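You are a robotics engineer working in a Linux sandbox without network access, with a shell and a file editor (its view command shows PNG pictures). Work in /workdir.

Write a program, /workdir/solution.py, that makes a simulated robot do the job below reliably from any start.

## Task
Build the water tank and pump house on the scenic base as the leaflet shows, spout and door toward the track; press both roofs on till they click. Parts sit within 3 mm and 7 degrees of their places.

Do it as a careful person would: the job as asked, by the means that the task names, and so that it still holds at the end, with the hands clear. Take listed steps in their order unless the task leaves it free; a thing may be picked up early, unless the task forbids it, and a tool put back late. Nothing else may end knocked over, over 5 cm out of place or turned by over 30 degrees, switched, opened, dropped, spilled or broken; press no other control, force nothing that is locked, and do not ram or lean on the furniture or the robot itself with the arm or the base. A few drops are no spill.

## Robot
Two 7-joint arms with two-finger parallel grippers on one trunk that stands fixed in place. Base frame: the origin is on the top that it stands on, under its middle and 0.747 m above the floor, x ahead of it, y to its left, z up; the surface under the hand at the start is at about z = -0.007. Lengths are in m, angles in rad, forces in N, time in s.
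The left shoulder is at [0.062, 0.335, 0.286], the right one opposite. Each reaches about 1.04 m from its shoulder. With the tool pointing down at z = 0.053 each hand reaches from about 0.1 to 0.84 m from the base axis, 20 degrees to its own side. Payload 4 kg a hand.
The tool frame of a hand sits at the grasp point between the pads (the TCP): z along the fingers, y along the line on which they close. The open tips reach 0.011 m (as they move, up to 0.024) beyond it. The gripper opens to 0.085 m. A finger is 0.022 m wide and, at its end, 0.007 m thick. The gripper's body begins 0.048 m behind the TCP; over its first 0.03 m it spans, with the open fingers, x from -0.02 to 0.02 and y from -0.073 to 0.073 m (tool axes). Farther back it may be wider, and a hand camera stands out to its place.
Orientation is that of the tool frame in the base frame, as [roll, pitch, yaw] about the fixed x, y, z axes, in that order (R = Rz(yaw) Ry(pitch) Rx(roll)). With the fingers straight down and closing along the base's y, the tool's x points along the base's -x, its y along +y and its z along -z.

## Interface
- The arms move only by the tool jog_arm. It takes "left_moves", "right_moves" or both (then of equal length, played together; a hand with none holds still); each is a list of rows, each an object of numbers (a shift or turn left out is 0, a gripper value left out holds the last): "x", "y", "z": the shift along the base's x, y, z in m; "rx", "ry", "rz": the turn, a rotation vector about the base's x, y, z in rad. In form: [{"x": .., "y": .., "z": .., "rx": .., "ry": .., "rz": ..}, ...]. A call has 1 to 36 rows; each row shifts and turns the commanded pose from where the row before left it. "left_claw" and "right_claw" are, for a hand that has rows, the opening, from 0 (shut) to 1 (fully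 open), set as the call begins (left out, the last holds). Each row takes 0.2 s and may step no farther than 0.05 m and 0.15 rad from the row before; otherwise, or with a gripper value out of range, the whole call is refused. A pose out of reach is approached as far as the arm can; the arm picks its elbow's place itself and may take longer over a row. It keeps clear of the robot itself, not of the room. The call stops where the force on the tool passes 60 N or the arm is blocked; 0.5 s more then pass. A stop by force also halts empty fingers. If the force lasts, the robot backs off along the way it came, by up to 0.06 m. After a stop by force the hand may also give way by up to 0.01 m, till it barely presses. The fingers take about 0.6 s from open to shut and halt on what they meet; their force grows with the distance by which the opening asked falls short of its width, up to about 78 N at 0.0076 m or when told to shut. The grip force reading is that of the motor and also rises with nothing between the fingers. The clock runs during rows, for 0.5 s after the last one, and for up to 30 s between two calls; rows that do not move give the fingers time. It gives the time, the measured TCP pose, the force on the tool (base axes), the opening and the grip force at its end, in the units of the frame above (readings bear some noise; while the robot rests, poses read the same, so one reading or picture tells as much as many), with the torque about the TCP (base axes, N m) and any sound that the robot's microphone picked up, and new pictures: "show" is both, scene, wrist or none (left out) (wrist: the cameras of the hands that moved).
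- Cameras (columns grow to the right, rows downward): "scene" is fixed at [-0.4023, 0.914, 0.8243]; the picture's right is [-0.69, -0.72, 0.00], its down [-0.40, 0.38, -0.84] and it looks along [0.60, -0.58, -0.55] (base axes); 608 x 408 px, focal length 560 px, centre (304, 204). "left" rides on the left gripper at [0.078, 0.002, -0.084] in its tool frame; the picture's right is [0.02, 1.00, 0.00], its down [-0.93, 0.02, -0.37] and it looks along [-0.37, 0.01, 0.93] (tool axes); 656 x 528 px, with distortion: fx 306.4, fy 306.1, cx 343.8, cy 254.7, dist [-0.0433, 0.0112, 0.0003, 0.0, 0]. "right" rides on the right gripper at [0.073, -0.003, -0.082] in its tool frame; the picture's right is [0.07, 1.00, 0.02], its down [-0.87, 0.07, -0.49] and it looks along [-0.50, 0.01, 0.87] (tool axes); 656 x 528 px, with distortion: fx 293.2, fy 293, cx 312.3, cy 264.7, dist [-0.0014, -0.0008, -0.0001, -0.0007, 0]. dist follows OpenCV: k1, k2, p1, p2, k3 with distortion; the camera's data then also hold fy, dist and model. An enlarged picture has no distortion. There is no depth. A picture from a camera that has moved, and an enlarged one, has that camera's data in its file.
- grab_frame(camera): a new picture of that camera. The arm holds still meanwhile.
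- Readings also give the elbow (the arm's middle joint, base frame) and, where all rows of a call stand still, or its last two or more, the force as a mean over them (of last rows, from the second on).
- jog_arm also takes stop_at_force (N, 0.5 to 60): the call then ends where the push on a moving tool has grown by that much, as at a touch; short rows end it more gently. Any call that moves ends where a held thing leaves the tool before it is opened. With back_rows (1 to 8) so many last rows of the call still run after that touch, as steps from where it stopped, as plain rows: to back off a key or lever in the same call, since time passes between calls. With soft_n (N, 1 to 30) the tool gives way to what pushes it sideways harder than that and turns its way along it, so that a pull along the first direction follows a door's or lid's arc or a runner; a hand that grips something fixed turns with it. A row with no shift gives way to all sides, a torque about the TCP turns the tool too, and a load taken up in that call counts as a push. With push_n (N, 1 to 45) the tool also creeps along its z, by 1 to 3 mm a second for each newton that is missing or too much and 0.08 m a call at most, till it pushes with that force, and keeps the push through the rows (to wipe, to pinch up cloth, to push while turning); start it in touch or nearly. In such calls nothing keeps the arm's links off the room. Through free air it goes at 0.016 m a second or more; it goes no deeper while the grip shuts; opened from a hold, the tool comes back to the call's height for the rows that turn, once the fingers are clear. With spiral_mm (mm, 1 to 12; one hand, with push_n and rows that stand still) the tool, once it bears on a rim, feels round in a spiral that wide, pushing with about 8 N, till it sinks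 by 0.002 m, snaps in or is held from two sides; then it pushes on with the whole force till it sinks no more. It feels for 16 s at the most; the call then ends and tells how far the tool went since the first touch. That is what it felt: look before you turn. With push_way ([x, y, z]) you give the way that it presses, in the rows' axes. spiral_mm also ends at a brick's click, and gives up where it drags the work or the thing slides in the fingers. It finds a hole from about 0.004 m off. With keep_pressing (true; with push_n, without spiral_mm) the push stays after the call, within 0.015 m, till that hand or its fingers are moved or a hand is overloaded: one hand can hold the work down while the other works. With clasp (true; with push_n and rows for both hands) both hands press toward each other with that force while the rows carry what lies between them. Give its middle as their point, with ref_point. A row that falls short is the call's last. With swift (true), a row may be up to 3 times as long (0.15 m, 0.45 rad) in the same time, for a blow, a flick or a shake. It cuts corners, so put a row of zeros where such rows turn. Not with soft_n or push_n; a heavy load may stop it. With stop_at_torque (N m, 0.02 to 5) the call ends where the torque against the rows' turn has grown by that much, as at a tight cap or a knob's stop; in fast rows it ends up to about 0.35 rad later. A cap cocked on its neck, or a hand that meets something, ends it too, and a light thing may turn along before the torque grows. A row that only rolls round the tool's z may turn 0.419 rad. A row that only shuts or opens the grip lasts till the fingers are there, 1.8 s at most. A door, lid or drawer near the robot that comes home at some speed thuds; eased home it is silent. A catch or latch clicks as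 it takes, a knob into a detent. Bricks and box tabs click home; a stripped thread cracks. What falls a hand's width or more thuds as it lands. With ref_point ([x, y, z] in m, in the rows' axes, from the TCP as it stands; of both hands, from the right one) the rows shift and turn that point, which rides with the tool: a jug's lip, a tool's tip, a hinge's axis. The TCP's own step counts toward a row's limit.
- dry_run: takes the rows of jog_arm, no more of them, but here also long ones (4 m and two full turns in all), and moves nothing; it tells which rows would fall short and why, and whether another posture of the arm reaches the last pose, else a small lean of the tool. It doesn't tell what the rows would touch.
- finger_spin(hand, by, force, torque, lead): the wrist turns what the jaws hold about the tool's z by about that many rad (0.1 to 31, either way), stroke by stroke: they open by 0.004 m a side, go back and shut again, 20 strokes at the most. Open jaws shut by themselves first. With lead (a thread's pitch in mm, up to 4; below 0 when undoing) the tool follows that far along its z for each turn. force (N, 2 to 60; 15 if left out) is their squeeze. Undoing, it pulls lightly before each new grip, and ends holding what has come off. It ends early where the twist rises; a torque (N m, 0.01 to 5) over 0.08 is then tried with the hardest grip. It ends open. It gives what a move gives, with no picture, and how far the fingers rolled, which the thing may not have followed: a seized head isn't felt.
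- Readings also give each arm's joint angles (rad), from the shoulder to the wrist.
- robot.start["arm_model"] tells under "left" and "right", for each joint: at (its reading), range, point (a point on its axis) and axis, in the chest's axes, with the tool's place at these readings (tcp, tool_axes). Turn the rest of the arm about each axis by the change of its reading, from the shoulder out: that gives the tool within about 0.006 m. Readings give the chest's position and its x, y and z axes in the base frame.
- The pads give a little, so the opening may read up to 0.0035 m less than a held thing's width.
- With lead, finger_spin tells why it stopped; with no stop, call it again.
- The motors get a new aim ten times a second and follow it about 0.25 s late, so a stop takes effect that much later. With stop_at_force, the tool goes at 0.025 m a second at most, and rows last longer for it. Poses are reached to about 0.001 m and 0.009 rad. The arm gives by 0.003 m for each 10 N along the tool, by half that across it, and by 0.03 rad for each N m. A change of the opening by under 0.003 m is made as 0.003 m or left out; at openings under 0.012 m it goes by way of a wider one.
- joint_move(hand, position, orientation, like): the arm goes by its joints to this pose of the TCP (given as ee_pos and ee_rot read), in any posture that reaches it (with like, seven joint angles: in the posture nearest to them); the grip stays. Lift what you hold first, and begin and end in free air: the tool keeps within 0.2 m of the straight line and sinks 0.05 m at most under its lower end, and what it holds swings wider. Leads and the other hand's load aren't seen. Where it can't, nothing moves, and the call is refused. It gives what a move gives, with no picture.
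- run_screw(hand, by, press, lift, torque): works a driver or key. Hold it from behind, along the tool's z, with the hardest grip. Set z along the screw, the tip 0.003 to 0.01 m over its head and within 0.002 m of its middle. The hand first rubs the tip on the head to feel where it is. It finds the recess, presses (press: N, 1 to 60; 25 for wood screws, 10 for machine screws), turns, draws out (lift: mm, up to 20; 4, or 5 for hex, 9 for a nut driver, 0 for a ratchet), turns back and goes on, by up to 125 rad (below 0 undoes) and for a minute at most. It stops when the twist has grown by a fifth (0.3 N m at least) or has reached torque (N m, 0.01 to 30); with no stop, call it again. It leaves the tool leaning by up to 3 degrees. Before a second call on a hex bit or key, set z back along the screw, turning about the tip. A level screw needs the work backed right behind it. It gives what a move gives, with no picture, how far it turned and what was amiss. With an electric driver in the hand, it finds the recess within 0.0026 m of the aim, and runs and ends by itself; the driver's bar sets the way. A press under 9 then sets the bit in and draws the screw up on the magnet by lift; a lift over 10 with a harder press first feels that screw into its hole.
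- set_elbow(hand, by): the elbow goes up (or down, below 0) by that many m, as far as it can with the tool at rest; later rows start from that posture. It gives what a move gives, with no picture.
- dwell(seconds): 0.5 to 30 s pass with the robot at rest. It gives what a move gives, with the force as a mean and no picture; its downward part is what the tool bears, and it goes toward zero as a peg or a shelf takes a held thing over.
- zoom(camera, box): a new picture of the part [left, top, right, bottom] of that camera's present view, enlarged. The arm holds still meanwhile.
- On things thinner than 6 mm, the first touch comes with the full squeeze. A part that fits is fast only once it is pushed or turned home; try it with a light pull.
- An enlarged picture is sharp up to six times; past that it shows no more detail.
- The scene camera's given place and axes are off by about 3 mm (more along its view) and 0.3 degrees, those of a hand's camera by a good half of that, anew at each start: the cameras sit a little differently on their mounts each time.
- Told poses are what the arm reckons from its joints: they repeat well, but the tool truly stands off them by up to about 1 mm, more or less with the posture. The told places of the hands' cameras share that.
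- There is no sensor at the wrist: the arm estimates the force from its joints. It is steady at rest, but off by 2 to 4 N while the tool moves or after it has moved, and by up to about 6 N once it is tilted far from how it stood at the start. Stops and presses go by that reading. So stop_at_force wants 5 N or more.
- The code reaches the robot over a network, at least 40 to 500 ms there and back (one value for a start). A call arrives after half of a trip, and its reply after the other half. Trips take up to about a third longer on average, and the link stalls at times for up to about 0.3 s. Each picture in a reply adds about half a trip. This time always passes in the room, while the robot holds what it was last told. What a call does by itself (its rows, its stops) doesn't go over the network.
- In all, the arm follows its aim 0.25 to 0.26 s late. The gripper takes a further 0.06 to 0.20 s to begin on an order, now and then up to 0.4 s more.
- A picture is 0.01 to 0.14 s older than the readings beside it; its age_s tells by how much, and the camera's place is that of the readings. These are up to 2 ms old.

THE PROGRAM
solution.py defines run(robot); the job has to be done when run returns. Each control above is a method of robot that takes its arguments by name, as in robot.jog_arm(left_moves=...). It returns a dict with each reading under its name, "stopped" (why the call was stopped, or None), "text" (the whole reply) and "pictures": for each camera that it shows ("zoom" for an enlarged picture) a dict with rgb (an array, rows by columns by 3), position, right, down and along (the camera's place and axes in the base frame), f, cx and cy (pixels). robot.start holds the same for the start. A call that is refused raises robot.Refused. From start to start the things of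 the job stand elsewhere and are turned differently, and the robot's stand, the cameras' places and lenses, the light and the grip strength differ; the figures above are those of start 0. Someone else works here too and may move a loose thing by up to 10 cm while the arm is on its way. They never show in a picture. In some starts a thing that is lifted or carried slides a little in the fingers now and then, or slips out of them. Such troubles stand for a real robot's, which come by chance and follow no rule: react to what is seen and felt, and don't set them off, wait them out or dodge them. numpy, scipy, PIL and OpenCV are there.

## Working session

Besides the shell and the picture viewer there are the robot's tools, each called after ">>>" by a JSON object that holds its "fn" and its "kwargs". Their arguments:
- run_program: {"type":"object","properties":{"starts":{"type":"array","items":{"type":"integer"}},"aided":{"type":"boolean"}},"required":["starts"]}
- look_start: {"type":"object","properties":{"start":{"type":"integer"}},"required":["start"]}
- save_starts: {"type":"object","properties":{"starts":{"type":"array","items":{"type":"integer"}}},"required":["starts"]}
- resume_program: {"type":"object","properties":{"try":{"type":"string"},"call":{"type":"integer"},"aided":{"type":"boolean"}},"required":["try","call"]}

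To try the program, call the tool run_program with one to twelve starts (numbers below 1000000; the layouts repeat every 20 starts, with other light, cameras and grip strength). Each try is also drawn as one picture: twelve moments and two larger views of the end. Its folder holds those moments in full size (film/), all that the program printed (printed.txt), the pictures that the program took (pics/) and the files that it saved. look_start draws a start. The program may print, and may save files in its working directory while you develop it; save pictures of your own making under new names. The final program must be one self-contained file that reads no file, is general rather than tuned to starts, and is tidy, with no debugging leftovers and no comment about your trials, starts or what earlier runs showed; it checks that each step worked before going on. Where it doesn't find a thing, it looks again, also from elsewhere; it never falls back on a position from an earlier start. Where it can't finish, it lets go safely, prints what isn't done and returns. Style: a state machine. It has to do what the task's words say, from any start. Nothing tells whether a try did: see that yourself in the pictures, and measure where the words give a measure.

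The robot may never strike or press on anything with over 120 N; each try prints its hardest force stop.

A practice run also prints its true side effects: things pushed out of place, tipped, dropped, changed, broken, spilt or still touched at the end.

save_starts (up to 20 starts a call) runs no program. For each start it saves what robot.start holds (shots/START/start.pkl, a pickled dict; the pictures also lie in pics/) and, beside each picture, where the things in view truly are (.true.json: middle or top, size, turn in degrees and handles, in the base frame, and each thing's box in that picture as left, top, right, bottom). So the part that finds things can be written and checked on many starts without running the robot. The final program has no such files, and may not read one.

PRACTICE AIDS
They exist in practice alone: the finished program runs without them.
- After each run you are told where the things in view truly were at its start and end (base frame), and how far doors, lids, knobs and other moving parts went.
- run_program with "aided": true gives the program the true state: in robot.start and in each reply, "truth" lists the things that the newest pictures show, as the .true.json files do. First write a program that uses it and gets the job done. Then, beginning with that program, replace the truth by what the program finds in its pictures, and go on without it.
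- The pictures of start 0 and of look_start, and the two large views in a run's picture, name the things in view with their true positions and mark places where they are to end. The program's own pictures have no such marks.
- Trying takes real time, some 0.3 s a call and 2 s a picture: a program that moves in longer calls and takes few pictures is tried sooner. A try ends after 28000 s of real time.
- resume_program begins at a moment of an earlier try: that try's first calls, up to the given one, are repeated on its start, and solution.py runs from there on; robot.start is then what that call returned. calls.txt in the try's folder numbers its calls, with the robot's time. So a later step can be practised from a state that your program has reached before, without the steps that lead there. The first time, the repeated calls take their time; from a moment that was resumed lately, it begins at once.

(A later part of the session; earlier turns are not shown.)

```bash
cd /workdir; cat dev/src/a_geometry.py dev/src/b_kit.py
```

```text
"""Builds the water stop kit: the water tank and the pump house on the scenic base.

Every part has a solid model.  The hand cameras find the parts by colour and outline and fit the
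models to their edges.  A planner picks a grip that is clear at both ends of the way, and each part
is measured in the fingers against the base before it goes into its seat.  `Build` at the end of the
file is the state machine that leads through the leaflet's steps.
"""
import functools
import itertools
from dataclasses import dataclass, field, replace
from enum import Enum, auto

import cv2
import numpy as np
from scipy import ndimage
from scipy.spatial import ConvexHull
from scipy.spatial.transform import Rotation

MM = 1e-3
X, Y, Z = np.eye(3)


# ---------------------------------------------------------------------------------------------
# Poses and solids
# ---------------------------------------------------------------------------------------------

def norm(v):
    return np.linalg.norm(v, axis=-1)


def unit(v):
    return v / np.maximum(norm(v), 1e-12)[..., None]


def pose_of(place=(0, 0, 0), turn=(0, 0, 0)):
    """A 4 x 4 pose from a place and a rotation vector or matrix."""
    pose = np.eye(4)
    turn = np.asarray(turn, float)
    pose[:3, :3] = turn if turn.ndim == 2 else Rotation.from_rotvec(turn).as_matrix()
    pose[:3, 3] = place
    return pose


def spin(axis, angle):
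    return pose_of(turn=axis * angle)


def shifted(pose, by):
    return pose_of(by) @ pose


def inverse(pose):
    return pose_of(-pose[:3, :3].T @ pose[:3, 3], pose[:3, :3].T)


def carry(pose, points):
    return np.asarray(points) @ pose[:3, :3].T + pose[:3, 3]


def turn_between(first, second):
    return Rotation.from_matrix(second[:3, :3] @ first[:3, :3].T).as_rotvec()


def swing(first, second):
    """The least turn that takes one direction to another."""
    return pose_of(turn=Rotation.align_vectors([second], [first])[0].as_matrix())


def span(low, high, step):
    return np.linspace(low, high, max(2, int(np.ceil(abs(high - low) / step - 1e-6)) + 1))


def grid(*axes):
    return np.stack(np.meshgrid(*axes, indexing="ij"), -1).reshape(-1, len(axes))


class Solid:
    """The convex hull of some corners (in mm), all in one paint."""

    def __init__(self, corners, paint=None):
        hull = ConvexHull(np.asarray(corners, float))
        alike = np.abs(hull.equations[:, None] - hull.equations[None]).max(-1) < 1e-4
        first, face = np.unique(alike.argmax(1), return_inverse=True)
        points = hull.points * MM
        self.paint = paint
        self.corners = points[hull.vertices]
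        self.middle = self.corners.mean(0)
        self.radius = norm(self.corners - self.middle).max()
        self.planes = hull.equations[first] * [1, 1, 1, MM]
        self.triangles = points[hull.simplices]
        self.normals = hull.equations[:, :3]
        self.edges = [(*points[np.delete(hull.simplices[i], k)], self.normals[i], self.normals[j])
                      for i, row in enumerate(hull.neighbors) for k, j in enumerate(row)
                      if face[i] < face[j]]


class Shape:
    """A union of solids, with sample points on its edges and on its skin."""

    def __init__(self, solids, edge_step=1.2 * MM, skin_step=1.5 * MM):
        self.solids = solids
        self.planes = np.concatenate([s.planes for s in solids]).astype(np.float32)
        self.firsts = np.cumsum([0] + [len(s.planes) for s in solids[:-1]])
        self.corners = np.concatenate([s.corners for s in solids])
        self.middle = Z * (self.corners.min(0) + self.corners.max(0)) / 2
        self.radius = norm(self.corners - self.middle).max()
        self._sample_edges(edge_step)
        self._sample_skin(skin_step)

    def _sample_edges(self, step):
        rows, paints, lengths = [], [], []
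        for solid in self.solids:
            for start, end, left, right in solid.edges:
                count = int(np.clip(np.ceil(norm(end - start) / step), 1, 60))
                rows += [(start + (end - start) * (k + 0.5) / count, unit(end - start), left, right)
                         for k in range(count)]
                paints += [solid.paint] * count
                lengths += [norm(end - start) / count] * count
        point, way, left, right = np.array(rows).transpose(1, 0, 2)
        out, across = unit(left + right), unit(left - right)
        inside = np.array([self.gaps(point + 0.05 * MM * probe) < 0 for probe in (out, across, -across)])
        same_paint = np.array(paints)[:, None] == np.array([s.paint for s in self.solids])
        exposed = ~(inside & same_paint).any((0, 2)) & ~inside.any(2).all(0)
        self.edge_point, self.edge_way = point[exposed], way[exposed]
        self.edge_left, self.edge_right = left[exposed], right[exposed]
        self.edge_length = np.array(lengths)[exposed]
        self.edge_sharp = (self.edge_left * self.edge_right).sum(1) < np.cos(0.6)

    def _sample_skin(self, step):
        triangles = np.concatenate([s.triangles for s in self.solids])
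        normals = np.concatenate([s.normals for s in self.solids])
        paints = np.array([s.paint for s in self.solids for _ in s.normals], object)
        sides = triangles[:, 1:] - triangles[:, :1]
        area = np.cumsum(norm(np.cross(sides[:, 0], sides[:, 1])) / 2)
        index = np.searchsorted(area, np.arange(step ** 2 / 2, area[-1], step ** 2))
        share = np.outer(np.arange(1, len(index) + 1), [0.7548777, 0.5698403]) % 1
        share = np.where(share.sum(1, keepdims=True) > 1, 1 - share, share)
        point = triangles[index, 0] + np.einsum("nk,nkd->nd", share, sides[index])
        exposed = self.gap(point + 0.1 * MM * normals[index]) > 0
        self.skin_point, self.skin_normal = point[exposed], normals[index][exposed]
        self.skin_paint = paints[index][exposed]
        self.area = exposed.sum() * step ** 2

    def gaps(self, points):
        """How far each point lies outside each solid (a lower bound; negative inside)."""
        heights = self.planes[:, :3] @ points.astype(np.float32).T + self.planes[:, 3:]
        return np.stack([block.max(0) for block in np.split(heights, self.firsts[1:])], 1)

    def gap(self, points):
        return self.gaps(points).min(1)

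    def hides(self, eye, points):
        """Which points cannot be seen from the eye because the shape is in the way."""
        hidden = np.zeros(len(points), bool)
        sights = unit(points - eye)
        for solid in self.solids:
            toward = solid.middle - eye
            maybe = np.flatnonzero((toward @ toward - (sights @ toward) ** 2 < solid.radius ** 2) & ~hidden)
            if not len(maybe):
                continue
            normal, offset = solid.planes[:, :3], solid.planes[:, 3:] + 0.02 * MM
            at_point = normal @ (points[maybe] - 0.15 * MM * sights[maybe]).T + offset
            at_eye = normal @ eye[:, None] + offset
            crossing = at_point / (at_point - at_eye + 1e-15)
            enter, leave = np.where(at_point > 0, crossing, 0).max(0), np.where(at_eye > 0, crossing, 1).min(0)
            hidden[maybe] = (enter < leave) & ~((at_point > 0) & (at_eye > 0)).any(0)
        return hidden


@dataclass(eq=False)
class Body:
    """A shape at a pose."""
    shape: Shape
    pose: np.ndarray
    scale: float = 1.0

    @classmethod
    def placed(cls, shape, placing):
        scale = norm(placing[:3, 0])
        return cls(shape, placing / [scale, scale, scale, 1], scale)

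    @property
    def placing(self):
        return self.pose * [self.scale, self.scale, self.scale, 1]

    def at(self, pose):
        return Body(self.shape, pose, self.scale)

    def outward(self, points):
        return carry(self.pose, np.asarray(points) * self.scale)

    def inward(self, points):
        return carry(inverse(self.pose), points) / self.scale

    @property
    def middle(self):
        return self.outward(self.shape.middle)

    @property
    def corners(self):
        return self.outward(self.shape.corners)

    @property
    def radius(self):
        return self.shape.radius * self.scale

    @property
    def cloud(self):
        return self.outward(np.concatenate([self.shape.edge_point[self.shape.edge_sharp],
                                            self.shape.skin_point[::2]]))

    def spread(self, count):
        """A few points from all over the skin."""
        skin = self.shape.skin_point
        return self.outward(skin[np.linspace(0, len(skin) - 1, count).astype(int)])

    def gap(self, points):
        return self.shape.gap(self.inward(points)) * self.scale

    def hides(self, eye, points):
        return self.shape.hides(self.inward(eye), self.inward(points))


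def box(x, y, z, paint=None):
    """Each of x, y and z is a range, or a width about zero."""
    return Solid(grid(*[side if np.ndim(side) else (-side / 2, side / 2) for side in (x, y, z)]), paint)


def block(x, y, z, paint, foot=0.0, head=0.0, at=(0, 0)):
    """A box with its bottom edges chamfered by `foot` and its top edges by `head`."""
    levels = ((z[0], foot), (z[0] + foot, 0), (z[1] - head, 0), (z[1], head))
    return Solid([(at[0] + i * (x / 2 - cut), at[1] + j * (y / 2 - cut), height)
                  for height, cut in levels for i in (-1, 1) for j in (-1, 1)], paint)


def lathe(profile, paint=None, sides=32, pose=np.eye(4)):
    """A round solid from (radius, height) pairs."""
    angles = np.arange(sides) * 2 * np.pi / sides
    return Solid(carry(pose, [(r * np.cos(a), r * np.sin(a), z) for r, z in profile for a in angles]), paint)


def rod(start, end, radii, paint=None, sides=8):
    way = np.subtract(end, start, dtype=float)
    return lathe(zip(radii, (0, norm(way))), paint, sides, shifted(swing(Z, way), start))


def socket(x, y, wall, z, lead, paint, at=(0, 0)):
    """Four walls, x by y outside, with a lead-in on the inner side at the height z[1]."""
    sunk = z[1] - np.sign(z[1] - z[0]) * lead
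    section = ((0, z[0]), (0, z[1]), (wall - lead, z[1]), (wall, sunk), (wall, z[0]))
    walls = []
    for side in (-1, 1):
        walls.append([(side * (x / 2 - d), end * y / 2, h) for d, h in section for end in (-1, 1)])
        walls.append([(end * (x / 2 - wall), side * (y / 2 - d), h) for d, h in section for end in (-1, 1)])
    return [Solid(np.add(corners, (*at, 0)), paint) for corners in walls]
from src.a_geometry import *  # DEV


# ---------------------------------------------------------------------------------------------
# The kit, in mm at its nominal size.  Each part's z runs up from its foot, its x along the track.
# ---------------------------------------------------------------------------------------------

TOWER, HOUSE = np.array([-62.0, 14.0]), np.array([72.0, 20.0])
LADDER_HOLDER = np.array([79.0, -46.0, 6.0])
CORNERS = grid((-1, 1), (-1, 1))

# How each paint looks: the mean and spread of log(red / green), log(blue / green) and log(brightness).
PAINTS = {
    "black": ((0.05, -0.20, 3.2), (0.15, 0.18, 0.5)),
    "brick": ((0.48, -0.25, 4.0), (0.14, 0.14, 0.6)),
    "ballast": ((0.04, -0.14, 4.4), (0.08, 0.13, 0.6)),
    "concrete": ((0.02, -0.14, 4.8), (0.07, 0.13, 0.7)),
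    "deck": ((0.15, -0.25, 4.6), (0.08, 0.14, 0.5)),
    "door": ((-0.50, -0.58, 3.5), (0.22, 0.22, 0.7)),
    "grass": ((-0.07, -0.80, 4.4), (0.12, 0.28, 0.6)),
    "green": ((-0.29, -0.28, 4.0), (0.09, 0.13, 0.5)),
    "paper": ((0.00, -0.10, 5.0), (0.08, 0.12, 0.5)),
    "peg": ((0.35, -0.45, 3.8), (0.13, 0.18, 0.7)),
    "plug": ((0.06, -0.18, 4.6), (0.08, 0.13, 0.7)),
    "post": ((0.35, -0.42, 3.2), (0.18, 0.22, 0.6)),
    "red": ((0.80, -0.30, 3.6), (0.24, 0.22, 0.8)),
    "slate": ((-0.02, -0.02, 4.1), (0.06, 0.09, 0.5)),
    "timber": ((0.20, -0.30, 3.4), (0.11, 0.16, 0.7)),
    "white": ((0.05, -0.22, 4.9), (0.10, 0.16, 0.6)),
    "wood": ((0.19, -0.36, 4.7), (0.10, 0.16, 0.6)),
    "yellow": ((0.25, -0.80, 4.3), (0.13, 0.24, 0.8)),
    "zinc": ((0.10, -0.30, 4.2), (0.18, 0.30, 0.8)),
}


def tower_site_solids():
    sockets = ((0, 23.8, 23.8), (-22, 14.8, 57.8), (22, 14.8, 57.8), (38.3, 17.8, 18.8))
    return [wall for along, x, y in sockets for wall in socket(x, y, 2.5, (0, 7), 1.2, "concrete", (along, 0))]


def house_site_solids():
    posts = ((4.1, 4.1, 36, 1.2, (24.4, 18.4)), (3.2, 3.2, 30, 1.2, (21, 15)),
             (8.6, 1.8, 36, 0.7, (23.9, 21.3)), (1.8, 8.6, 36, 0.7, (27.3, 17.9)))
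    return [block(45.2, 33.2, (0, 6), "concrete", head=1.2), *socket(57.8, 45.8, 2.5, (0, 6), 1.2, "concrete"),
            *[block(x, y, (0, height), "post", head=cut, at=corner * at)
              for x, y, height, cut, at in posts for corner in CORNERS]]


def base_solids():
    sites = [Solid(solid.corners / MM + (*place, 0), solid.paint)
             for place, solids in ((TOWER, tower_site_solids()), (HOUSE, house_site_solids())) for solid in solids]
    return [box(280, 160, (-20, -0.3)), box(280, (-33, 80), (-0.3, 0), "grass"),
            box(280, (-77, -33), (-0.3, 0.1), "ballast"), box(280, (-80, -77), (-0.3, 0), "grass"), *sites]


def tank_board_solids():
    holders = (((-86, -46), 14.8, 57.8), ((-38, -46), 14.8, 57.8), (LADDER_HOLDER[:2], 17.8, 18.8))
    return [box(236, 176, (0, 6), "wood")] + [
        wall for at, x, y in holders for wall in socket(x, y, 2.5, (6, 15), 1.2, "peg", at)]


def house_board_solids():
    racks = (((-48, -11), (19.5, 4)), ((-48, -62), (19.5, 4)), ((32, -36), (4, 13.5)), ((80, -36), (4, 13.5)))
    return [box(200, 176, (0, 6), "wood")] + [block(4, 4, (6, 22), "peg", head=1, at=middle + corner * apart)
                                              for middle, apart in racks for corner in CORNERS]


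def leaflet_solids():
    sheet = [(x, y + back, z) for x in (-210, 210) for y, z in ((-67.5, 0), (67.5, 265)) for back in (0, 3)]
    return [Solid(sheet, "paper")]


def casing_solids():
    return [block(18.1, 18.1, (0, 51.4), "red", foot=0.8)]


def frame_solids():
    posts = [block(4.7, 4.4, (8, 47), "timber", at=(0, y)) for y in (-23.6, 0, 23.6)]
    return [block(9, 52, (0, 9), "timber", foot=0.8), block(5, 52, (46, 52), "timber", head=0.8), *posts]


def platform_solids():
    return [box(55, 58, (5, 8.4), "timber"), box(54.9, 57.9, (8, 8.45), "deck"),
            *socket(55, 58, 2.4, (5, 0), 1.2, "timber"), *socket(37.5, 37.5, 2.2, (8.4, 12.4), 1.2, "timber")]


def plank_solids():
    return [box(24, (y, y + 0.6), (8.3, 8.4), "deck") for y in np.arange(-12, 12, 1.2)]


def spout_solids():
    return [box(10, (-29.1, -24), (5.2, 11.2), "black"),
            rod((0, -28.8, 8.1), (0, -41.3, 37.2), (2.7, 1.8), "zinc", 12)]


def tank_solids():
    angles = np.linspace(0, 2 * np.pi, 33)
    rim = [Solid([(r * np.cos(a), r * np.sin(a), z) for r in (23.2, 26.2) for z in (38, 48) for a in pair], "red")
           for pair in itertools.pairwise(angles)]
    return [block(32.4, 32.4, (0, 4.6), "timber", foot=0.8), lathe([(26.2, 4.6), (26.2, 38)], "red"), *rim,
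            lathe([(23.1, 37), (23.1, 38.2)]), *spout_solids()]


def round_roof_solids():
    return [lathe([(21.2, 0), (22.7, 1.5), (22.7, 6)], "plug"),
            lathe([(28.5, 6), (28.5, 8.6), (6.4, 18.1)], "green"), lathe([(6.4, 18), (6.4, 26.6)], sides=16),
            lathe([(7, 26.6), (0.3, 30.1)], "green", 16)]


def ladder_solids(blurred=False):
    rails = [block(2.6, 1.4, (8, 100), "white", at=(0, y)) for y in (-5.8, 5.8)]
    rungs = [box(1, 11, (z - 0.5, z + 0.5), "white") for z in np.linspace(13, 99, 22)]
    foot = block(12, 13, (0, 9), "concrete", foot=0.8)
    return [foot, box(2.6, 13, (8, 100), "white")] if blurred else [foot, *rails, *rungs]


def wall_solids(length, windows=(), door=False):
    solids = [block(length, 3, (0, 35.6), "yellow", foot=0.5)]
    for x in windows:
        solids.append(block(11, 4.1, (14.9, 29.9), "white", at=(x, 0)))
        solids += [block(4, 4.35, z, "black", at=(x + side, 0))
                   for side in (-2.4, 2.4) for z in ((16, 22), (22.8, 28.8))]
    if door:
        solids += [box(19, 4.1, (6.6, 31.5), "post"), box(16.6, 4.35, (6.6, 30.3), "door")]
    return solids


def gabled_roof_solids():
    section = [(side * y, z) for y, z in ((22.6, 4.8), (22.6, 6.4), (0, 18.8)) for side in (-1, 1)]
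    slopes = [Solid([(x, y, z - down) for x in (-29, 29) for y, z in ((0, 20.5), (eave, 7.4))
                     for down in (0, 1.7)], "slate") for eave in (-24.5, 24.5)]
    return [block(44, 32, (0, 4.8), "plug", foot=1.2), *slopes,
            Solid([(x, y, z) for x in (-28.1, 28.1) for y, z in section], "yellow"),
            box(13, 13, (12, 20.7), "concrete"), *socket(16.9, 16.9, 2.05, (12, 25.7), 1.2, "concrete")]


def chimney_solids():
    return [block(12, 12, (0, 20.8), "brick", foot=0.8), box(13.1, 13.1, (20.8, 22.8), "concrete"),
            box(6.8, 6.8, (22, 22.95), "black")]


@dataclass
class Pinch:
    """A place where the pads can take a part: between two faces `width` apart along `axis`."""
    axis: np.ndarray
    width: float
    point: tuple
    cost: float = 0.0


@dataclass
class Mark:
    """A small feature by which alone a part's poses after some `turns` differ.

    It is sought beside the part's `bulk`, if one is given, and should show with the quality `needed`.
    """
    shape: Shape
    turns: list
    bulk: Shape = None
    needed: float = -np.inf


@dataclass(eq=False)
class Kind:
    """A sort of thing.  It looks the same after a turn about its z by a full circle over `turns`.

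    From afar it may look like a `sketch`.
    """
    name: str
    solids: list
    turns: int = 1
    pinches: list = ()
    step: float = 1.2 * MM
    mark: Mark = None
    sketch: Shape = None

    def shape(self):
        return Shape(self.solids, self.step, 1.25 * self.step)

    @property
    def slender(self):
        return self.shape.middle[2] > 0.95 * self.shape.radius

    @property
    def symmetries(self):
        return [spin(Z, 2 * np.pi * k / self.turns) for k in range(self.turns)]

    def turn_apart(self, first, second):
        return min(norm(turn_between(first.pose @ turn, second.pose)) for turn in self.symmetries)


def pinches_along(axis, width, heights, cost=0.0):
    return [Pinch(axis, width, (0, 0, z), cost + 0.3 * k) for k, z in enumerate(heights)]


def wall_kind(name, length, **trim):
    pinches = (pinches_along(Y, 4.2, (31, 18, 9)) + pinches_along(X, length, (30, 18, 6), 2)
               + pinches_along(Z, 35.6, (17.8,), 2))
    return Kind(name, wall_solids(length, **trim), 2, pinches)


BASE = Kind("scenic base", base_solids(), step=2 * MM)
TOWER_SITE, HOUSE_SITE = Kind("tank footings", tower_site_solids()), Kind("house footings", house_site_solids())
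BOARDS = (Kind("tank parts board", tank_board_solids(), step=2 * MM),
          Kind("house parts board", house_board_solids(), step=2 * MM))
LEAFLET = Kind("leaflet", leaflet_solids(), step=8 * MM)
CASING = Kind("pipe casing", casing_solids(), 4, pinches_along(X, 18, (43, 26, 9)),
              mark=Mark(Shape([box(18.3, 18.3, (47.1, 47.4), "red")]), [pose_of(), pose_of(51.4 * MM * Z, np.pi * X)]))
FRAME = Kind("timber frame", frame_solids(), 2,
             pinches_along(Y, 52, (45, 26, 5)) + pinches_along(X, 5, (51,), 0.6)
             + [Pinch(X, 5, (0, 21, 48), 1), Pinch(X, 9, (0, 0, 4), 1), Pinch(Z, 52, (0, 0, 26), 1)])
PLATFORM = Kind("tank platform", platform_solids(), 2,
                pinches_along(X, 55, (8.5, 4)) + pinches_along(Y, 58, (8.5, 4)),
                mark=Mark(Shape(plank_solids()), [pose_of(), spin(Z, np.pi / 2)]))
TANK = Kind("water tank", tank_solids(), 1,
            [pinch for angle in np.radians((0, 20, -20, 40, -40, 60, -60))
             for pinch in pinches_along(carry(spin(Z, angle), X), 52, (36, 24, 14), 0.2 * abs(angle))],
            mark=Mark(Shape(spout_solids()), [spin(Z, angle) for angle in span(0, 2 * np.pi, 0.01)],
                      Shape([lathe([(27, 4), (27, 48.5)])], 5 * MM, 5 * MM), 0.45))
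ROUND_ROOF = Kind("round roof", round_roof_solids(), 16,
                  pinches_along(X, 13.8, (26.5,)) + pinches_along(X, 57, (7.3,), 2))
LADDER = Kind("ladder", ladder_solids(), 2,
              pinches_along(Y, 13, (92, 50, 20)) + pinches_along(X, 2.6, (92, 50), 0.5),
              sketch=Shape(ladder_solids(blurred=True)))
DOOR_WALL = wall_kind("door wall", 44, door=True)
BACK_WALL = wall_kind("two-window wall", 44, windows=(-11, 11))
END_WALL = wall_kind("end wall", 32, windows=(0,))
GABLED_ROOF = Kind("gabled roof", gabled_roof_solids(), 2,
                   [Pinch(Y, 16.9, (0, 0, 24.5)), Pinch(X, 16.9, (0, 0, 25.5), 0.5),
                    Pinch(X, 58, (0, 0, 13), 2), Pinch(Y, 49, (0, 0, 6.5), 3)])
CHIMNEY = Kind("chimney", chimney_solids(), 4, pinches_along(X, 13, (18, 11, 5)), 0.8 * MM)
```

```bash
cd /workdir; cat dev/src/c_vision.py dev/src/d_search.py; cat dev/rv.py
```

```text
from src.b_kit import *  # DEV


# ---------------------------------------------------------------------------------------------
# Pictures, and fitting a body to the edges in them
# ---------------------------------------------------------------------------------------------

@dataclass(eq=False)
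class View:
    """An undistorted picture and its camera's pose.

    Nothing is looked for behind the bodies in `screens`, nor along the slabs of those in `rims`.
    """
    rgb: np.ndarray
    pose: np.ndarray
    focal: float
    centre: np.ndarray
    screens: list = field(default_factory=list)
    rims: list = field(default_factory=list)

    @property
    def eye(self):
        return self.pose[:3, 3]

    def tones(self):
        """The picture in the terms of PAINTS."""
        logs = np.log(cv2.GaussianBlur(self.rgb.astype(np.float32), (0, 0), 0.6) + 6)
        return cv2.transform(logs, np.array([[1, -1, 0], [0, -1, 1], [1 / 3, 1 / 3, 1 / 3]]))

    def commonness(self):
        """For each pixel, the share of the picture that has about its colour."""
        cells = (cv2.GaussianBlur(self.tones, (0, 0), 1) - [-1, -1.6, 1.5]) / [0.03, 0.04, 0.15]
        cells = tuple(np.clip(cells, 0, 63).astype(int).transpose(2, 0, 1))
        counts = np.bincount(np.ravel_multi_index(cells, (64,) * 3).ravel(), minlength=64 ** 3)
        shares = ndimage.uniform_filter(counts.reshape((64,) * 3) / counts.sum(), 3) * 27
        return shares[cells].astype(np.float32)

    def uncovered(self):
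        def hull(body, solid):
            pixels = self.project(body.outward(solid.corners))
            return cv2.convexHull(np.clip(pixels, -30000, 30000).astype(np.int32))

        mask = np.ones(self.rgb.shape[:2], np.float32)
        for body in self.screens:
            for solid in body.shape.solids:
                cv2.fillConvexPoly(mask, hull(body, solid), 0)
        for body in self.rims:
            cv2.polylines(mask, [hull(body, body.shape.solids[0])], True, 0, 18)
        return mask

    def project(self, points):
        local = (points - self.eye) @ self.pose[:3, :3]
        return self.centre + self.focal * local[..., :2] / np.maximum(local[..., 2:], 1e-3)

    def rays(self, pixels):
        flat = (pixels - self.centre) / self.focal
        return np.concatenate([flat, np.ones_like(flat[..., :1])], -1) @ self.pose[:3, :3].T

    def on_level(self, pixels, height):
        rays = self.rays(pixels)
        return self.eye + rays * (height - self.eye[2]) / np.minimum(rays[..., 2:], -0.02)

    def contains(self, pixels, border=3):
        size = np.array(self.rgb.shape[1::-1])
        return ((pixels >= border) & (pixels < size - border)).all(-1)

    def pixel_size(self, point):
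        return max((point - self.eye) @ self.pose[:3, 2], 0.02) / self.focal

    def sees(self, points, others=()):
        pixels = self.project(points)
        seen = self.contains(pixels)
        seen[seen] = self.uncovered[tuple(pixels[seen].round().astype(int).T[::-1])] > 0
        for body in others:
            seen[seen] = ~body.hides(self.eye, points[seen])
        return seen


def outline(body, eye):
    """The edge samples that may show from the eye, and which of them have a face turned away."""
    shape = body.shape
    sight = body.inward(eye) - shape.edge_point
    left, right = (sight * shape.edge_left).sum(1) > 0, (sight * shape.edge_right).sum(1) > 0
    index = np.flatnonzero((left != right) | (shape.edge_sharp & left))
    return index, (left != right)[index]


def sample(image, pixels):
    flat = pixels.reshape(len(pixels), -1, 2).astype(np.float32)
    values = cv2.remap(image, flat, None, cv2.INTER_LINEAR, borderMode=cv2.BORDER_REPLICATE)
    return values.reshape(pixels.shape[:-1] + image.shape[2:])


class Trace:
    """The picture's edges that lie across a body's edges, within `reach` to either side."""
    STEPS = 9

    def __init__(self, body, view, others, reach):
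        index, rim = outline(body, view.eye)
        seen = view.sees(body.outward(body.shape.edge_point[index]), (body, *others))
        self.view, self.rim = view, rim[seen]
        self.points = body.shape.edge_point[index[seen]]
        if len(self.points):
            self._search(body, body.shape.edge_way[index[seen]], reach)

    def _search(self, body, ways, reach):
        view, world = self.view, body.outward(self.points)
        self.pixels = view.project(world)
        self.pixel_size = view.pixel_size(world.mean(0))
        along = view.project(body.outward(self.points + ways * MM)) - self.pixels
        self.share = np.minimum(norm(along) * self.pixel_size / MM, 1) * np.where(self.rim, 1, 0.5)
        along = unit(along)
        self.across = along[:, ::-1] * [1, -1]
        step = max(reach / self.pixel_size / self.STEPS, 0.5)
        self.reach = step * self.STEPS
        image = cv2.GaussianBlur(view.rgb.astype(np.float32), (0, 0), max(0.8 * step, 0.7))
        offsets = np.arange(-self.STEPS - 2, self.STEPS + 3) * step
        taps = np.arange(-2, 3) * max(step, 0.3 * MM / self.pixel_size)
        strip = sample(image, self.pixels[:, None, None] + offsets[:, None, None] * self.across[:, None, None]
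                       + taps[:, None] * along[:, None, None])
        profile = strip.mean(2)
        change = norm(profile[:, 2:] - profile[:, :-2])
        skew = norm(strip[:, 1:-1, -1] - strip[:, 1:-1, 0]) * step / taps[-1]
        before, here, after = change[:, :-2], change[:, 1:-1], change[:, 2:]
        contrast = (here - 1.5 * skew[:, 1:-1]) / (norm(profile[:, 2:-2]) + 40) / min(step, 1.5)
        peak = (here > before) & (here >= after) & (contrast > 0)
        self.strength = peak * contrast ** 2 / (contrast ** 2 + 0.035 ** 2)
        bend = np.minimum(before - 2 * here + after, -1e-6)
        self.found = offsets[2:-2] + step * np.clip((before - after) / (2 * bend), -0.5, 0.5)

    def match(self, body, slack):
        """For each sample: its place, how many pixels off its best edge lies, and the trust in that."""
        world = body.outward(self.points)
        moved = ((self.view.project(world) - self.pixels) * self.across).sum(1)
        miss = self.found - moved[:, None]
        trust = self.strength * np.exp(-0.5 * (miss / (slack * self.reach)) ** 2)
        best = np.arange(len(world)), trust.argmax(1)
        return world, miss[best], trust[best]

    def pull(self, world):
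        """Pixels across each edge for a metre's shift along each axis."""
        view = self.view
        local = (world - view.eye) @ view.pose[:3, :3]
        inward = -(self.across * local[:, :2]).sum(1) / local[:, 2]
        return np.c_[self.across, inward] @ view.pose[:3, :3].T * (view.focal / local[:, 2:])

    def weights(self, trust):
        blur = max(1.0, 0.15 * self.reach, 0.12 * MM / self.pixel_size)
        return trust * self.share / (3 * blur ** 2)


@dataclass
class Leeway:
    """How far a body may shift along and turn about some axes, and grow, from where it is expected."""
    shift: tuple
    turn: tuple = 0.0
    growth: float = 0.0
    axes: np.ndarray = field(default_factory=lambda: np.eye(3))

    @property
    def sizes(self):
        return np.maximum(np.r_[np.ones(3) * self.shift * MM, np.ones(3) * self.turn, self.growth], 1e-6)

    def apply(self, shape, placings, offsets):
        """Moves placings (poses that include the scale) about the shape's middle."""
        turns = Rotation.from_rotvec(offsets[:, 3:6] @ self.axes.T).as_matrix()
        moved = placings.copy()
        moved[:, :3, :3] = turns @ placings[:, :3, :3] * (1 + offsets[:, 6, None, None])
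        moved[:, :3, 3] += (placings - moved)[:, :3, :3] @ shape.middle + offsets[:, :3] @ self.axes.T
        return moved

    def moved(self, body, offset):
        return Body.placed(body.shape, self.apply(body.shape, body.placing[None], offset[None])[0])


def fit(expected, offset, leeway, views, others, reach):
    """Improves the offset that moves a body onto its edges.  Also gives the share of them that was found."""
    stiffness, body = 1 / leeway.sizes ** 2, leeway.moved(expected, offset)
    for level in np.geomspace(reach, 0.5 * MM, 2 + int(2 * np.log(reach / (0.5 * MM)))):
        traces = [trace for view in views if len((trace := Trace(body, view, others, level)).points)]
        for slack in (0.7, 0.5, 0.35, 0.25, 0.25):
            normal, right = np.diag(stiffness), -stiffness * offset
            for trace in traces:
                world, miss, trust = trace.match(body, slack)
                pull, lever = trace.pull(world), world - body.middle
                slope = np.c_[pull @ leeway.axes, np.cross(lever, pull) @ leeway.axes, (lever * pull).sum(1)]
                weighed = slope.T * trace.weights(trust)
                normal, right = normal + weighed @ slope, right + weighed @ miss
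            offset = offset + np.linalg.solve(normal, right)
            body = leeway.moved(expected, offset)
    samples = sum(trace.share.sum() for trace in traces)
    return offset, sum(trace.share @ trace.match(body, 0.4)[2] for trace in traces) / max(samples, 10)
from src.c_vision import *  # DEV


# ---------------------------------------------------------------------------------------------
# Finding a body: many trial poses are judged by outline and paint, and the best are improved
# ---------------------------------------------------------------------------------------------

RANDOM = np.random.default_rng(0)
SIDES = unit(np.array([cell for cell in grid(*[range(-4, 5)] * 3) if 3.6 < norm(cell) < 4.6]))
PROBES = 96


def draw(weights, count):
    """Indices in a random order, each about as often as its weight says."""
    marks = (np.arange(count) + 0.5) / count * np.sum(weights)
    return RANDOM.permutation(np.searchsorted(np.cumsum(weights), marks))


@functools.cache
def paints_of(shape):
    return sorted({solid.paint for solid in shape.solids} - {None})


@functools.cache
def probes(shape, side):
    """Points that show from one of SIDES: on edges, and on paint (weight > 0) or just beside it (< 0)."""
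    eye = shape.middle + SIDES[side] * max(0.2, 3 * shape.radius)
    index, rim = outline(Body(shape, np.eye(4)), eye)
    length = shape.edge_length[index] * norm(np.cross(shape.edge_way[index], SIDES[side]))
    edges = index[draw(length * np.where(rim, 1, 0.4), 5 * PROBES)]
    edges = edges[~shape.hides(eye, shape.edge_point[edges])]
    facing = np.maximum((shape.skin_normal * unit(eye - shape.skin_point)).sum(1) - 0.1, 1e-9)
    skin = draw(facing * shape.skin_paint.astype(bool), 10 * PROBES)
    skin = skin[np.argsort(hidden := shape.hides(eye, shape.skin_point[skin]))[:max(1, (~hidden).sum())]]
    paint = np.searchsorted(paints_of(shape), shape.skin_paint[skin].astype(str))
    on = draw(np.bincount(paint)[paint] ** -0.5, PROBES * 2 // 3)
    across = unit(np.cross(shape.edge_way[edges], SIDES[side])) * max(1.2 * MM, shape.radius / 22)
    beside = RANDOM.permutation(np.r_[shape.edge_point[edges] + across, shape.edge_point[edges] - across])
    beside = np.resize(beside[~shape.hides(eye, 2 * beside - eye)], (PROBES // 3, 3))
    nearest = (unit(beside - eye) @ unit(shape.skin_point[skin] - eye).T).argmax(1)
    order = np.argsort(np.r_[np.arange(len(on)), 2 * np.arange(len(beside)) + 1.5])
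    edges = np.resize(edges, PROBES)
    points = np.stack([shape.edge_point[edges], shape.edge_point[edges] + MM * shape.edge_way[edges],
                       np.r_[shape.skin_point[skin[on]], beside][order]])
    return (points.astype(np.float32), np.r_[paint[on], paint[nearest]][order],
            np.r_[np.full(len(on), 1.5), np.full(len(beside), -1.5)][order])


class Evidence:
    """A picture's edge directions and its likeness to a shape's paints, in cells of the size `grain`."""

    def __init__(self, shape, view, place, grain):
        self.shape, self.view = shape, view
        pixel = view.pixel_size(place)
        full = np.array(view.rgb.shape[1::-1])
        self.size = np.maximum(np.round(full * min(1, pixel / grain)), 8).astype(int)
        zoom = self.size / full
        lens = np.r_[np.c_[np.diag(view.focal * zoom), (view.centre + 0.5) * zoom + 1], [Z]]
        self.camera = lens @ inverse(view.pose)[:3]
        tones, commonness, uncovered = (cv2.resize(image, self.size, interpolation=cv2.INTER_AREA)
                                        for image in (view.tones, view.commonness, view.uncovered))
        smooth = cv2.GaussianBlur(tones * np.float32([2, 2, 1]), (0, 0), 0.7)
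        right, down = (cv2.Sobel(smooth, -1, *order, scale=1 / 8) for order in ((1, 0), (0, 1)))
        power = (right ** 2 + down ** 2).sum(2) + 0.04 ** 2
        layers = [uncovered, (right ** 2 - down ** 2).sum(2) / power, 2 * (right * down).sum(2) / power]
        rare = 1 / (1 + (commonness * np.float32(full.prod() * pixel ** 2 / (0.6 * shape.area))) ** 2)
        for paint in paints_of(shape):
            mean, spread = np.float32(PAINTS[paint])
            layers.append(rare / (1 + ((((tones - mean) / spread) ** 2).sum(2) / 4) ** 2))
        self.layers = np.pad(np.array(layers), ((0, 0), (1, 1), (1, 1))).reshape(len(layers), -1)

    def judge(self, placings, count):
        """For each placing, the summed agreement of its probes with the picture, and how many it shows."""
        total, shown = np.zeros((2, len(placings)))
        middles = placings[:, :3] @ np.r_[self.shape.middle, 1]
        border = self.shape.radius / self.view.pixel_size(middles.mean(0))
        near = np.flatnonzero(self.view.contains(self.view.project(middles), -0.7 * border))
        if not len(near):
            return total, shown
        toward = np.einsum("ni,nij->nj", self.view.eye - middles[near], placings[near, :3, :3])
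        sides, which = np.unique((toward @ SIDES.T).argmax(1), return_inverse=True)
        points, paints, weights = map(np.array, zip(*[probes(self.shape, side) for side in sides]))
        cameras = (self.camera @ placings[near]).astype(np.float32)
        points = points[:, :, :count].reshape(len(sides), -1, 3).transpose(0, 2, 1)[which]
        x, y, depth = (cameras[..., :3] @ points + cameras[..., 3:]).reshape(-1, 3, 3, count).transpose(1, 2, 0, 3)
        x, y = np.array([x, y]) / np.maximum(depth, 0.01)
        edge, skin = (np.clip(y[::2], 0, self.size[1] + 1).astype(np.int32) * (self.size[0] + 2)
                      + np.clip(x[::2], 0, self.size[0] + 1).astype(np.int32))
        dx, dy = x[1] - x[0], y[1] - y[0]
        uncovered, even, odd = self.layers[:3]
        along = (even[edge] * (dy * dy - dx * dx) - odd[edge] * 2 * dx * dy) / (dx * dx + dy * dy + 1e-9)
        alike = self.layers[3 + paints[which, :count], skin] * weights[which, :count]
        total[near] = (np.maximum(along, 0) * uncovered[edge] + alike * uncovered[skin]).sum(1)
        shown[near] = (uncovered[edge] + uncovered[skin]).sum(1)
        return total, shown


def judge(evidence, placings, count=PROBES):
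    """How well each placing agrees with the pictures, and how far they show enough of it to tell."""
    total, shown = np.sum([each.judge(placings, count) for each in evidence], 0)
    enough = np.minimum(shown / (0.7 * count * np.sqrt(len(evidence))), 1)
    return enough * total / (shown + 0.1 * count), enough


@dataclass
class Sighting:
    body: Body
    quality: float


def search(kind, guesses, leeway, views, others=(), blanks=()):
    """The best few sightings that can be reached from guessed placings within a leeway.

    What already showed in `blanks`, views of the same ground without the thing, does not count.
    Nor, for a slender thing, do lines that run on beyond its ends.
    """
    shape, sizes = kind.shape, leeway.sizes
    levers = np.r_[1, 1, 1, [0.6 * shape.radius] * 4]
    place = (guesses[:, :3] @ np.r_[shape.middle, 1]).mean(0)
    fine = max(shape.radius / 100, 0.3 * MM)
    coarse = np.clip((sizes * levers).max() / 2, fine, shape.radius / 20)
    offsets = np.zeros((len(guesses), 7))
    unmoved = [(guesses[0], offsets[0])] * (len(guesses) == 1)
    beyonds = [pose_of(end * shape.middle) for end in (-2.1, 2.1) if kind.slender and len(guesses) >= 100]
    if len(guesses) < 100:
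        guesses = np.repeat(guesses, 1500 // len(guesses), 0)
        offsets = RANDOM.normal(size=(len(guesses), 7)) * RANDOM.uniform(0, 1.3, (len(guesses), 1)) * sizes

    def mimicry(placings, count=PROBES):
        rivals = [judge(evidence, placings @ beyond, count)[0] for beyond in beyonds]
        rivals += [judge(background, placings, count)[0]] if blanks else []
        return 0.8 * (np.max([np.full(len(placings), 0.15), *rivals], 0) - 0.15)

    def merit(starts, steps, count):
        placings = leeway.apply(shape, starts, steps)
        agreement = judge(evidence, placings, count)[0] - mimicry(placings, count)
        return agreement - 0.004 * ((steps / sizes) ** 2).sum(1)

    for grain, climbers, count in zip(np.geomspace(coarse, fine, 4), (160, 50, 20, 10), (32, 48, 96, 96)):
        look = kind.sketch if kind.sketch and grain > 1.2 * fine else shape
        evidence, background = ([Evidence(look, view, place, grain) for view in each] for each in (views, blanks))
        if len(guesses) > 4000:
            kept = np.argsort(-merit(guesses, offsets, 12))[:4000]
            guesses, offsets = guesses[kept], offsets[kept]
        merits = merit(guesses, offsets, count)
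        kept = distinct(kind, leeway.apply(shape, guesses, offsets), merits, 2 * grain, others)[:climbers]
        guesses, offsets, merits = guesses[kept], offsets[kept], merits[kept]
        tries = 800 // climbers
        for stride in (2, 1.4, 1, 0.7) * bool(len(kept)):
            steps = RANDOM.normal(size=(len(kept), tries, 7)) * RANDOM.integers(2, size=(len(kept), tries, 7))
            steps = offsets[:, None] + steps * np.minimum(stride * grain / levers, sizes / 2)
            tried = merit(np.repeat(guesses, tries, 0), steps.reshape(-1, 7), count).reshape(-1, tries)
            better = np.flatnonzero(tried.max(1) > merits)
            offsets[better], merits[better] = steps[better, tried[better].argmax(1)], tried[better].max(1)
    finalists = distinct(kind, leeway.apply(shape, guesses, offsets), merits, 2 * coarse, others)[:3]
    sightings = []
    for guess, offset in [*zip(guesses[finalists], offsets[finalists]), *unmoved]:
        expected = Body.placed(shape, guess)
        offset, support = fit(expected, offset, leeway, views, others, 4 * fine)
        body = leeway.moved(expected, offset)
        (likeness,), (enough,) = judge(evidence, body.placing[None])
        agreement = (enough * support + likeness) / 2 - mimicry(body.placing[None])[0]
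        likeliness = 0.02 * body.pose[2, 2] - 0.004 * ((offset / sizes) ** 2).sum()
        sightings.append(Sighting(body, agreement + likeliness))
    return sorted(sightings, key=lambda sighting: -sighting.quality)


def distinct(kind, placings, merits, apart, others):
    """Indices of the placings by falling merit, without near twins and without those inside other bodies."""
    order = np.argsort(-merits)[:1500]
    shape, placings = kind.shape, placings[order]
    middles = placings[:, :3] @ np.r_[shape.middle, 1]
    heading = kind.turns * np.arctan2(placings[:, 1, 0], placings[:, 0, 0])
    turn = np.c_[placings[:, :3, 2], np.c_[np.cos(heading), np.sin(heading)] * (kind.turns < 8) / kind.turns]
    first = np.sort(np.unique(np.round(np.c_[middles, turn * shape.radius / 2] / apart), True, axis=0)[1])
    core = np.c_[shape.skin_point[::len(shape.skin_point) // 12][:12], np.ones(12)]
    for other in others:
        near = first[norm(middles[first] - other.middle) < other.radius]
        if len(near) and other.radius < 0.1:
            points = (placings[near, :3] @ core.T).transpose(0, 2, 1).reshape(-1, 3)
            first = np.setdiff1d(first, near[(other.gap(points) < 1.5 * MM).reshape(-1, 12).mean(1) > 0.45])
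    return order[first]


def resting_guesses(kind, scale, places, views, upright=True, count=30000):
    """Placings that rest on some of the places, the more often the more of the kind's paint shows there."""
    shape = kind.shape
    hull = Solid(shape.corners / MM)
    sides = hull.triangles[:, 1:] - hull.triangles[:, :1]
    rests = np.array([swing(-Z if upright else normal, -Z)[:3, :3] for normal in hull.normals])
    rest = draw(norm(np.cross(sides[:, 0], sides[:, 1])), len(places))
    middles = places - np.outer((rests[:, 2] @ (shape.corners - shape.middle).T).min(1)[rest] * scale, Z)
    logs, seen = np.zeros((2, len(places)))
    for view in views:
        evidence = Evidence(shape, view, middles.mean(0), np.sqrt(shape.area) / 60)
        alike = (evidence.layers[3:].max(0) * norm(evidence.layers[1:3].T)).reshape(evidence.size[::-1] + 2)
        shown = view.sees(middles)
        x, y, depth = evidence.camera @ np.c_[middles, np.ones(len(places))][shown].T
        logs[shown] += np.log(cv2.GaussianBlur(alike, (0, 0), 8)[np.int32(y / depth), np.int32(x / depth)] + 1e-3)
        seen += shown
    chosen = draw(np.exp(2 * logs / np.maximum(seen, 1)) * (seen > 0) + 1e-9, count)
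    headings = Rotation.from_rotvec(np.outer(RANDOM.uniform(0, 2 * np.pi, count), Z)).as_matrix()
    placings = np.tile(np.eye(4), (count, 1, 1))
    placings[:, :3, :3] = headings @ rests[rest[chosen]] * scale
    placings[:, :3, 3] = middles[chosen] - placings[:, :3, :3] @ shape.middle
    return placings


def lookalikes(body):
    """Placings of a body turned about its middle by right angles, which are easily taken for each other."""
    turns = np.array([pose_of(turn=turn) for turn in Rotation.create_group("O").as_matrix()])
    about = pose_of(body.shape.middle)
    return body.placing @ about @ turns @ inverse(about)


def turned_to_mark(mark, body, views, loyalty=0.04):
    """A sighting of the body in that one of its otherwise equal poses in which its mark shows best."""
    if not mark:
        return Sighting(body, 1.0)
    bulk = [replace(body, shape=mark.bulk)] if mark.bulk else []
    evidence = [Evidence(mark.shape, replace(view, screens=view.screens + bulk), body.middle, 0.3 * MM)
                for view in views]
    placings = body.placing @ np.array(mark.turns)
    merits = judge(evidence, placings)[0]
    best = np.argmax(merits + 0.15 * placings[:, 2, 2] + loyalty * (np.arange(len(merits)) == 0))
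    return Sighting(Body.placed(body.shape, placings[best]), merits[best])
"""Helpers to revisit measurements of a run.  rv.py RUN m1 m2 ... draws them (mN:k for view k; pN for a raw picture)."""
import sys,pickle,glob,time,functools
import sol; from sol import *
np.set_printoptions(precision=2,suppress=True,linewidth=200)
def rundir(r): return r if '/' in str(r) else sorted(glob.glob(f'/workdir/runs/*{r}*' if '_' not in str(r) else f'/workdir/runs/*{r}'))[-1]
@functools.cache
def pics(r): return sorted(glob.glob(rundir(r)+'/pics/*zoom.png'),key=lambda f:int(f.split('/')[-1].split('_')[0]))
def pic(r,n): return cv2.imread(pics(r)[n-1])[...,::-1].copy()
def M(r,n):
    d=pickle.load(open(f'{rundir(r)}/m/{n}.pkl','rb'))
    d['views']=[View(pic(r,v['pic']),v['pose'],v['focal'],v['centre'],[hand_at(p,w*MM,False) for p,w in v['screens']]+[unpack(s) for s in v.get('masks',[])]) for v in d['views']]
    d['found']=[Sighting(unpack(b),q) for b,q in d['found']];d['others']=[unpack(o) for o in d['others']];d['kind']=ALLK[d['kind']];d['leeway']=d['leeway'] and Leeway(**d['leeway'])
    return type('M',(),d)
def paint(v,bodies=(),others=(),gam=.7):
    im=(255*(v.rgb[...,::-1]/255.)**gam).astype('u1').copy()
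    for b in bodies:
        i,rim=outline(b,v.eye); w=b.outward(b.shape.edge_point[i]); s=v.sees(w,(b,*others))
        for p in v.project(w[s]): cv2.circle(im,tuple(int(round(a*16)) for a in p),12,(255,0,255),-1,cv2.LINE_AA,4)
    return im[::-1,::-1].copy()
def sheet(ims,n=3,k=.7):
    ims=[cv2.resize(i,(int(656*k),int(528*k)),interpolation=cv2.INTER_AREA) for i in ims];n=min(n,len(ims));ims+=[0*ims[0]]*(-len(ims)%n)
    cv2.imwrite('/tmp/o.png',np.vstack([np.hstack(ims[i:i+n]) for i in range(0,len(ims),n)]))
if __name__=='__main__':
    r=sys.argv[1];ims=[];k=.7;n=3
    for a in sys.argv[2:]:
        if a[0]=='k': k=float(a[1:])
        elif a[0]=='n': n=int(a[1:])
        elif a[0]=='r': r=a[1:]
        elif a[0]=='p': ims.append(paint(View(pic(r,int(a[1:])),None,0,0)))
        else:
            m=M(r,a[1:].split(':')[0]);vs=[m.views[int(j)] for j in a.split(':')[1:]] or m.views
            ims+=[paint(v,[s.body for s in m.found[:1]],m.others) for v in vs]
    sheet(ims,n,k)
def truthbody(m,kind,scale,k=0):
    t=m.truth[kind.name][k];P=spin(Z,np.radians(t['yaw']));P[:3,3]=t['centre']-P[:3,:3]@(kind.shape.corners.min(0)+kind.shape.corners.max(0))/2*scale
    return Body(kind.shape,P,scale)
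def scene_of(m):
    S=Scene()
    for o in m.others:
        t=next(t for t in S.things if t.kind.shape is o.shape and not t.body); S.put(t,o)
    return S
def bare(m): return [replace(v,screens=[s for s in v.screens if not kname(s)]) for v in m.views]
```

```bash
cd /workdir/dev; cat ed.py; cat /tmp/dbg.py; grep -n -B3 -A14 'SET_DOWN' /tmp/mock/log15.txt | cut -c1-170 | tail -50
```

```text
def sub(p,a,b):
    import glob
    p=glob.glob(f'/workdir/dev/src/{p}_*.py')[0] if len(p)==1 else p
    t=open(p).read(); assert t.count(a)==1,(p,t.count(a),a); open(p,'w').write(t.replace(a,b))
def between(p,a,b,new):
    """replace from the start of a up to (not including) b"""
    import glob
    p=glob.glob(f'/workdir/dev/src/{p}_*.py')[0] if len(p)==1 else p
    t=open(p).read(); assert t.count(a)==1,(p,t.count(a),a); i=t.index(a); j=t.index(b,i+len(a)) if b else len(t); open(p,'w').write(t[:i]+new+t[j:])
import sys; sys.path.insert(0,'/workdir/dev')
from mock import *
fw=sol.find_way
def f(arm,goal,ob,load=None):
    w=fw(arm,goal,ob,load)
    if w is None:
        np.set_printoptions(precision=2)
        print(arm.name,arm.pose[:3,3],arm.joints,'->',goal[:3,3],arm.posture(goal))
        for j in np.linspace(arm.joints,arm.posture(goal),6):
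            h=hand_at(arm.pose_at(j),arm.opening);c=[(round(Obstacles([b],-1).clearance(h,.05)*1e3),kname(b) or ('trunk' if b is TRUNK else 'back' if b is UNSEEN_BACK else 'hand')) for b in ob.bodies];print(min(c),end=' ')
        print()
    return w
sol.find_way=f;CFG['verbose']=0;CFG['setbacks']=1
for st in map(int,sys.argv[1:]):
    try: mock(st)
    except KeyboardInterrupt: pass
471-    999 jog r [ -8.3  -5.6 -17.3] stop_at_force=8.00 -> [ 214.4 -311.    42. ] F[0. 0. 0.] w16.0 g0   
472-    1000 jog r  right_claw=0.00 -> [ 214.4 -311.    42. ] F[0. 0. 0.] w4.0 g0   
473-    1002 jog r [ 0.  0. 40.] stop_at_force=12.00 -> [ 214.4 -311.    82. ] F[0. 0. 0.] w4.0 g0   
474:SET_DOWN call 1002 t=0 real=315 end wall
475-    1003 joi r   -> [ 414.2 -240.3   76.3] F[0. 0. 0.] w4.0 g0   
476-    1004 jog r [  0.   0. -15.] stop_at_force=12.00 -> [ 414.2 -240.3   61.3] F[0. 0. 0.] w4.0 g0   
477-    1005 jog r [  0.   0. -27.] stop_at_force=8.00 -> [ 414.2 -240.3   34.3] F[0. 0. 0.] w4.0 g0   
478-    1006 jog r  right_claw=0.19 -> [ 414.2 -240.3   34.3] F[0. 0. 0.] w16.0 g0   
479-    1007 jog r [-0.5 22.5 39. ]  -> [ 413.7 -217.8   73.3] F[0. 0. 0.] w16.0 g0   
480-CHOOSE call 1007 t=0 real=315 end wall
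481-INSPECT call 1007 t=0 real=315 end wall
482-    1008 jog r  right_claw=1.00 -> [ 413.7 -217.8   73.3] F[0. 0. 0.] w85.0 g0   
483-    1009 jog r [ 0.  0. 15.] stop_at_force=12.00 -> [ 413.7 -217.8   88.3] F[0. 0. 0.] w85.0 g0   
484-    1010 joi r   -> [ 437.7 -243.4  166. ] F[0. 0. 0.] w85.0 g0   
485-    1013 joi r   -> [ 430.2 -240.   166.7] F[0. 0. 0.] w85.0 g0   
486-  m315 sight scenic base g1 p293+2 q=0.80 moved [0. 0. 0.] [0. 0. 0.] 
487-  m316 sight gabled roof g1 p293+3 q=0.80 moved [0. 0. 0.] [0. 0. 0.] 
488-  m317 sight end wall g1 p293+1 q=0.80 moved [ 0.  0. -0.] [0. 0. 0.] 
--
540-    1059 jog r [-10.    0.5 -17.3] stop_at_force=8.00 -> [ 200.5 -368.4   40.3] F[0. 0. 0.] w42.3 g0   
541-    1060 jog r  right_claw=0.30 -> [ 200.5 -368.4   40.3] F[0. 0. 0.] w30.3 g0   
542-    1062 jog r [ 0.  0. 40.] stop_at_force=12.00 -> [ 200.5 -368.4   80.3] F[0. 0. 0.] w30.3 g0   
543:SET_DOWN call 1062 t=0 real=396 end wall
544-    1063 joi r   -> [ 405.7 -269.4   59.6] F[0. 0. 0.] w30.3 g0   
545-    1064 jog r [  0.   0. -27.] stop_at_force=8.00 -> [ 405.7 -269.4   32.6] F[0. 0. 0.] w30.3 g0   
546-    1065 jog r  right_claw=0.50 -> [ 405.7 -269.4   32.6] F[0. 0. 0.] w42.3 g0   
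547-    1066 jog r [22.5 -1.2 39. ]  -> [ 428.2 -270.5   71.6] F[0. 0. 0.] w42.3 g0   
548-CHOOSE call 1066 t=0 real=396 end wall
549-INSPECT call 1066 t=0 real=396 end wall
550-    1067 jog r  right_claw=1.00 -> [ 428.2 -270.5   71.6] F[0. 0. 0.] w85.0 g0   
551-RECOVER call 1067 t=0 real=402 end wall
552-    1069 jog r [ 0.  0. 50.]  -> [ 428.2 -270.5  121.6] F[0. 0. 0.] w85.0 g0   
553-SURVEY call 1069 t=0 real=402 end wall
554-RECOVER call 1069 t=0 real=406 end wall
555-    1071 jog r [ 0.  0. 50.]  -> [ 428.2 -270.5  171.6] F[0. 0. 0.] w85.0 g0   
556-SURVEY call 1071 t=0 real=406 end wall
557-RECOVER call 1071 t=0 real=409 end wall
```

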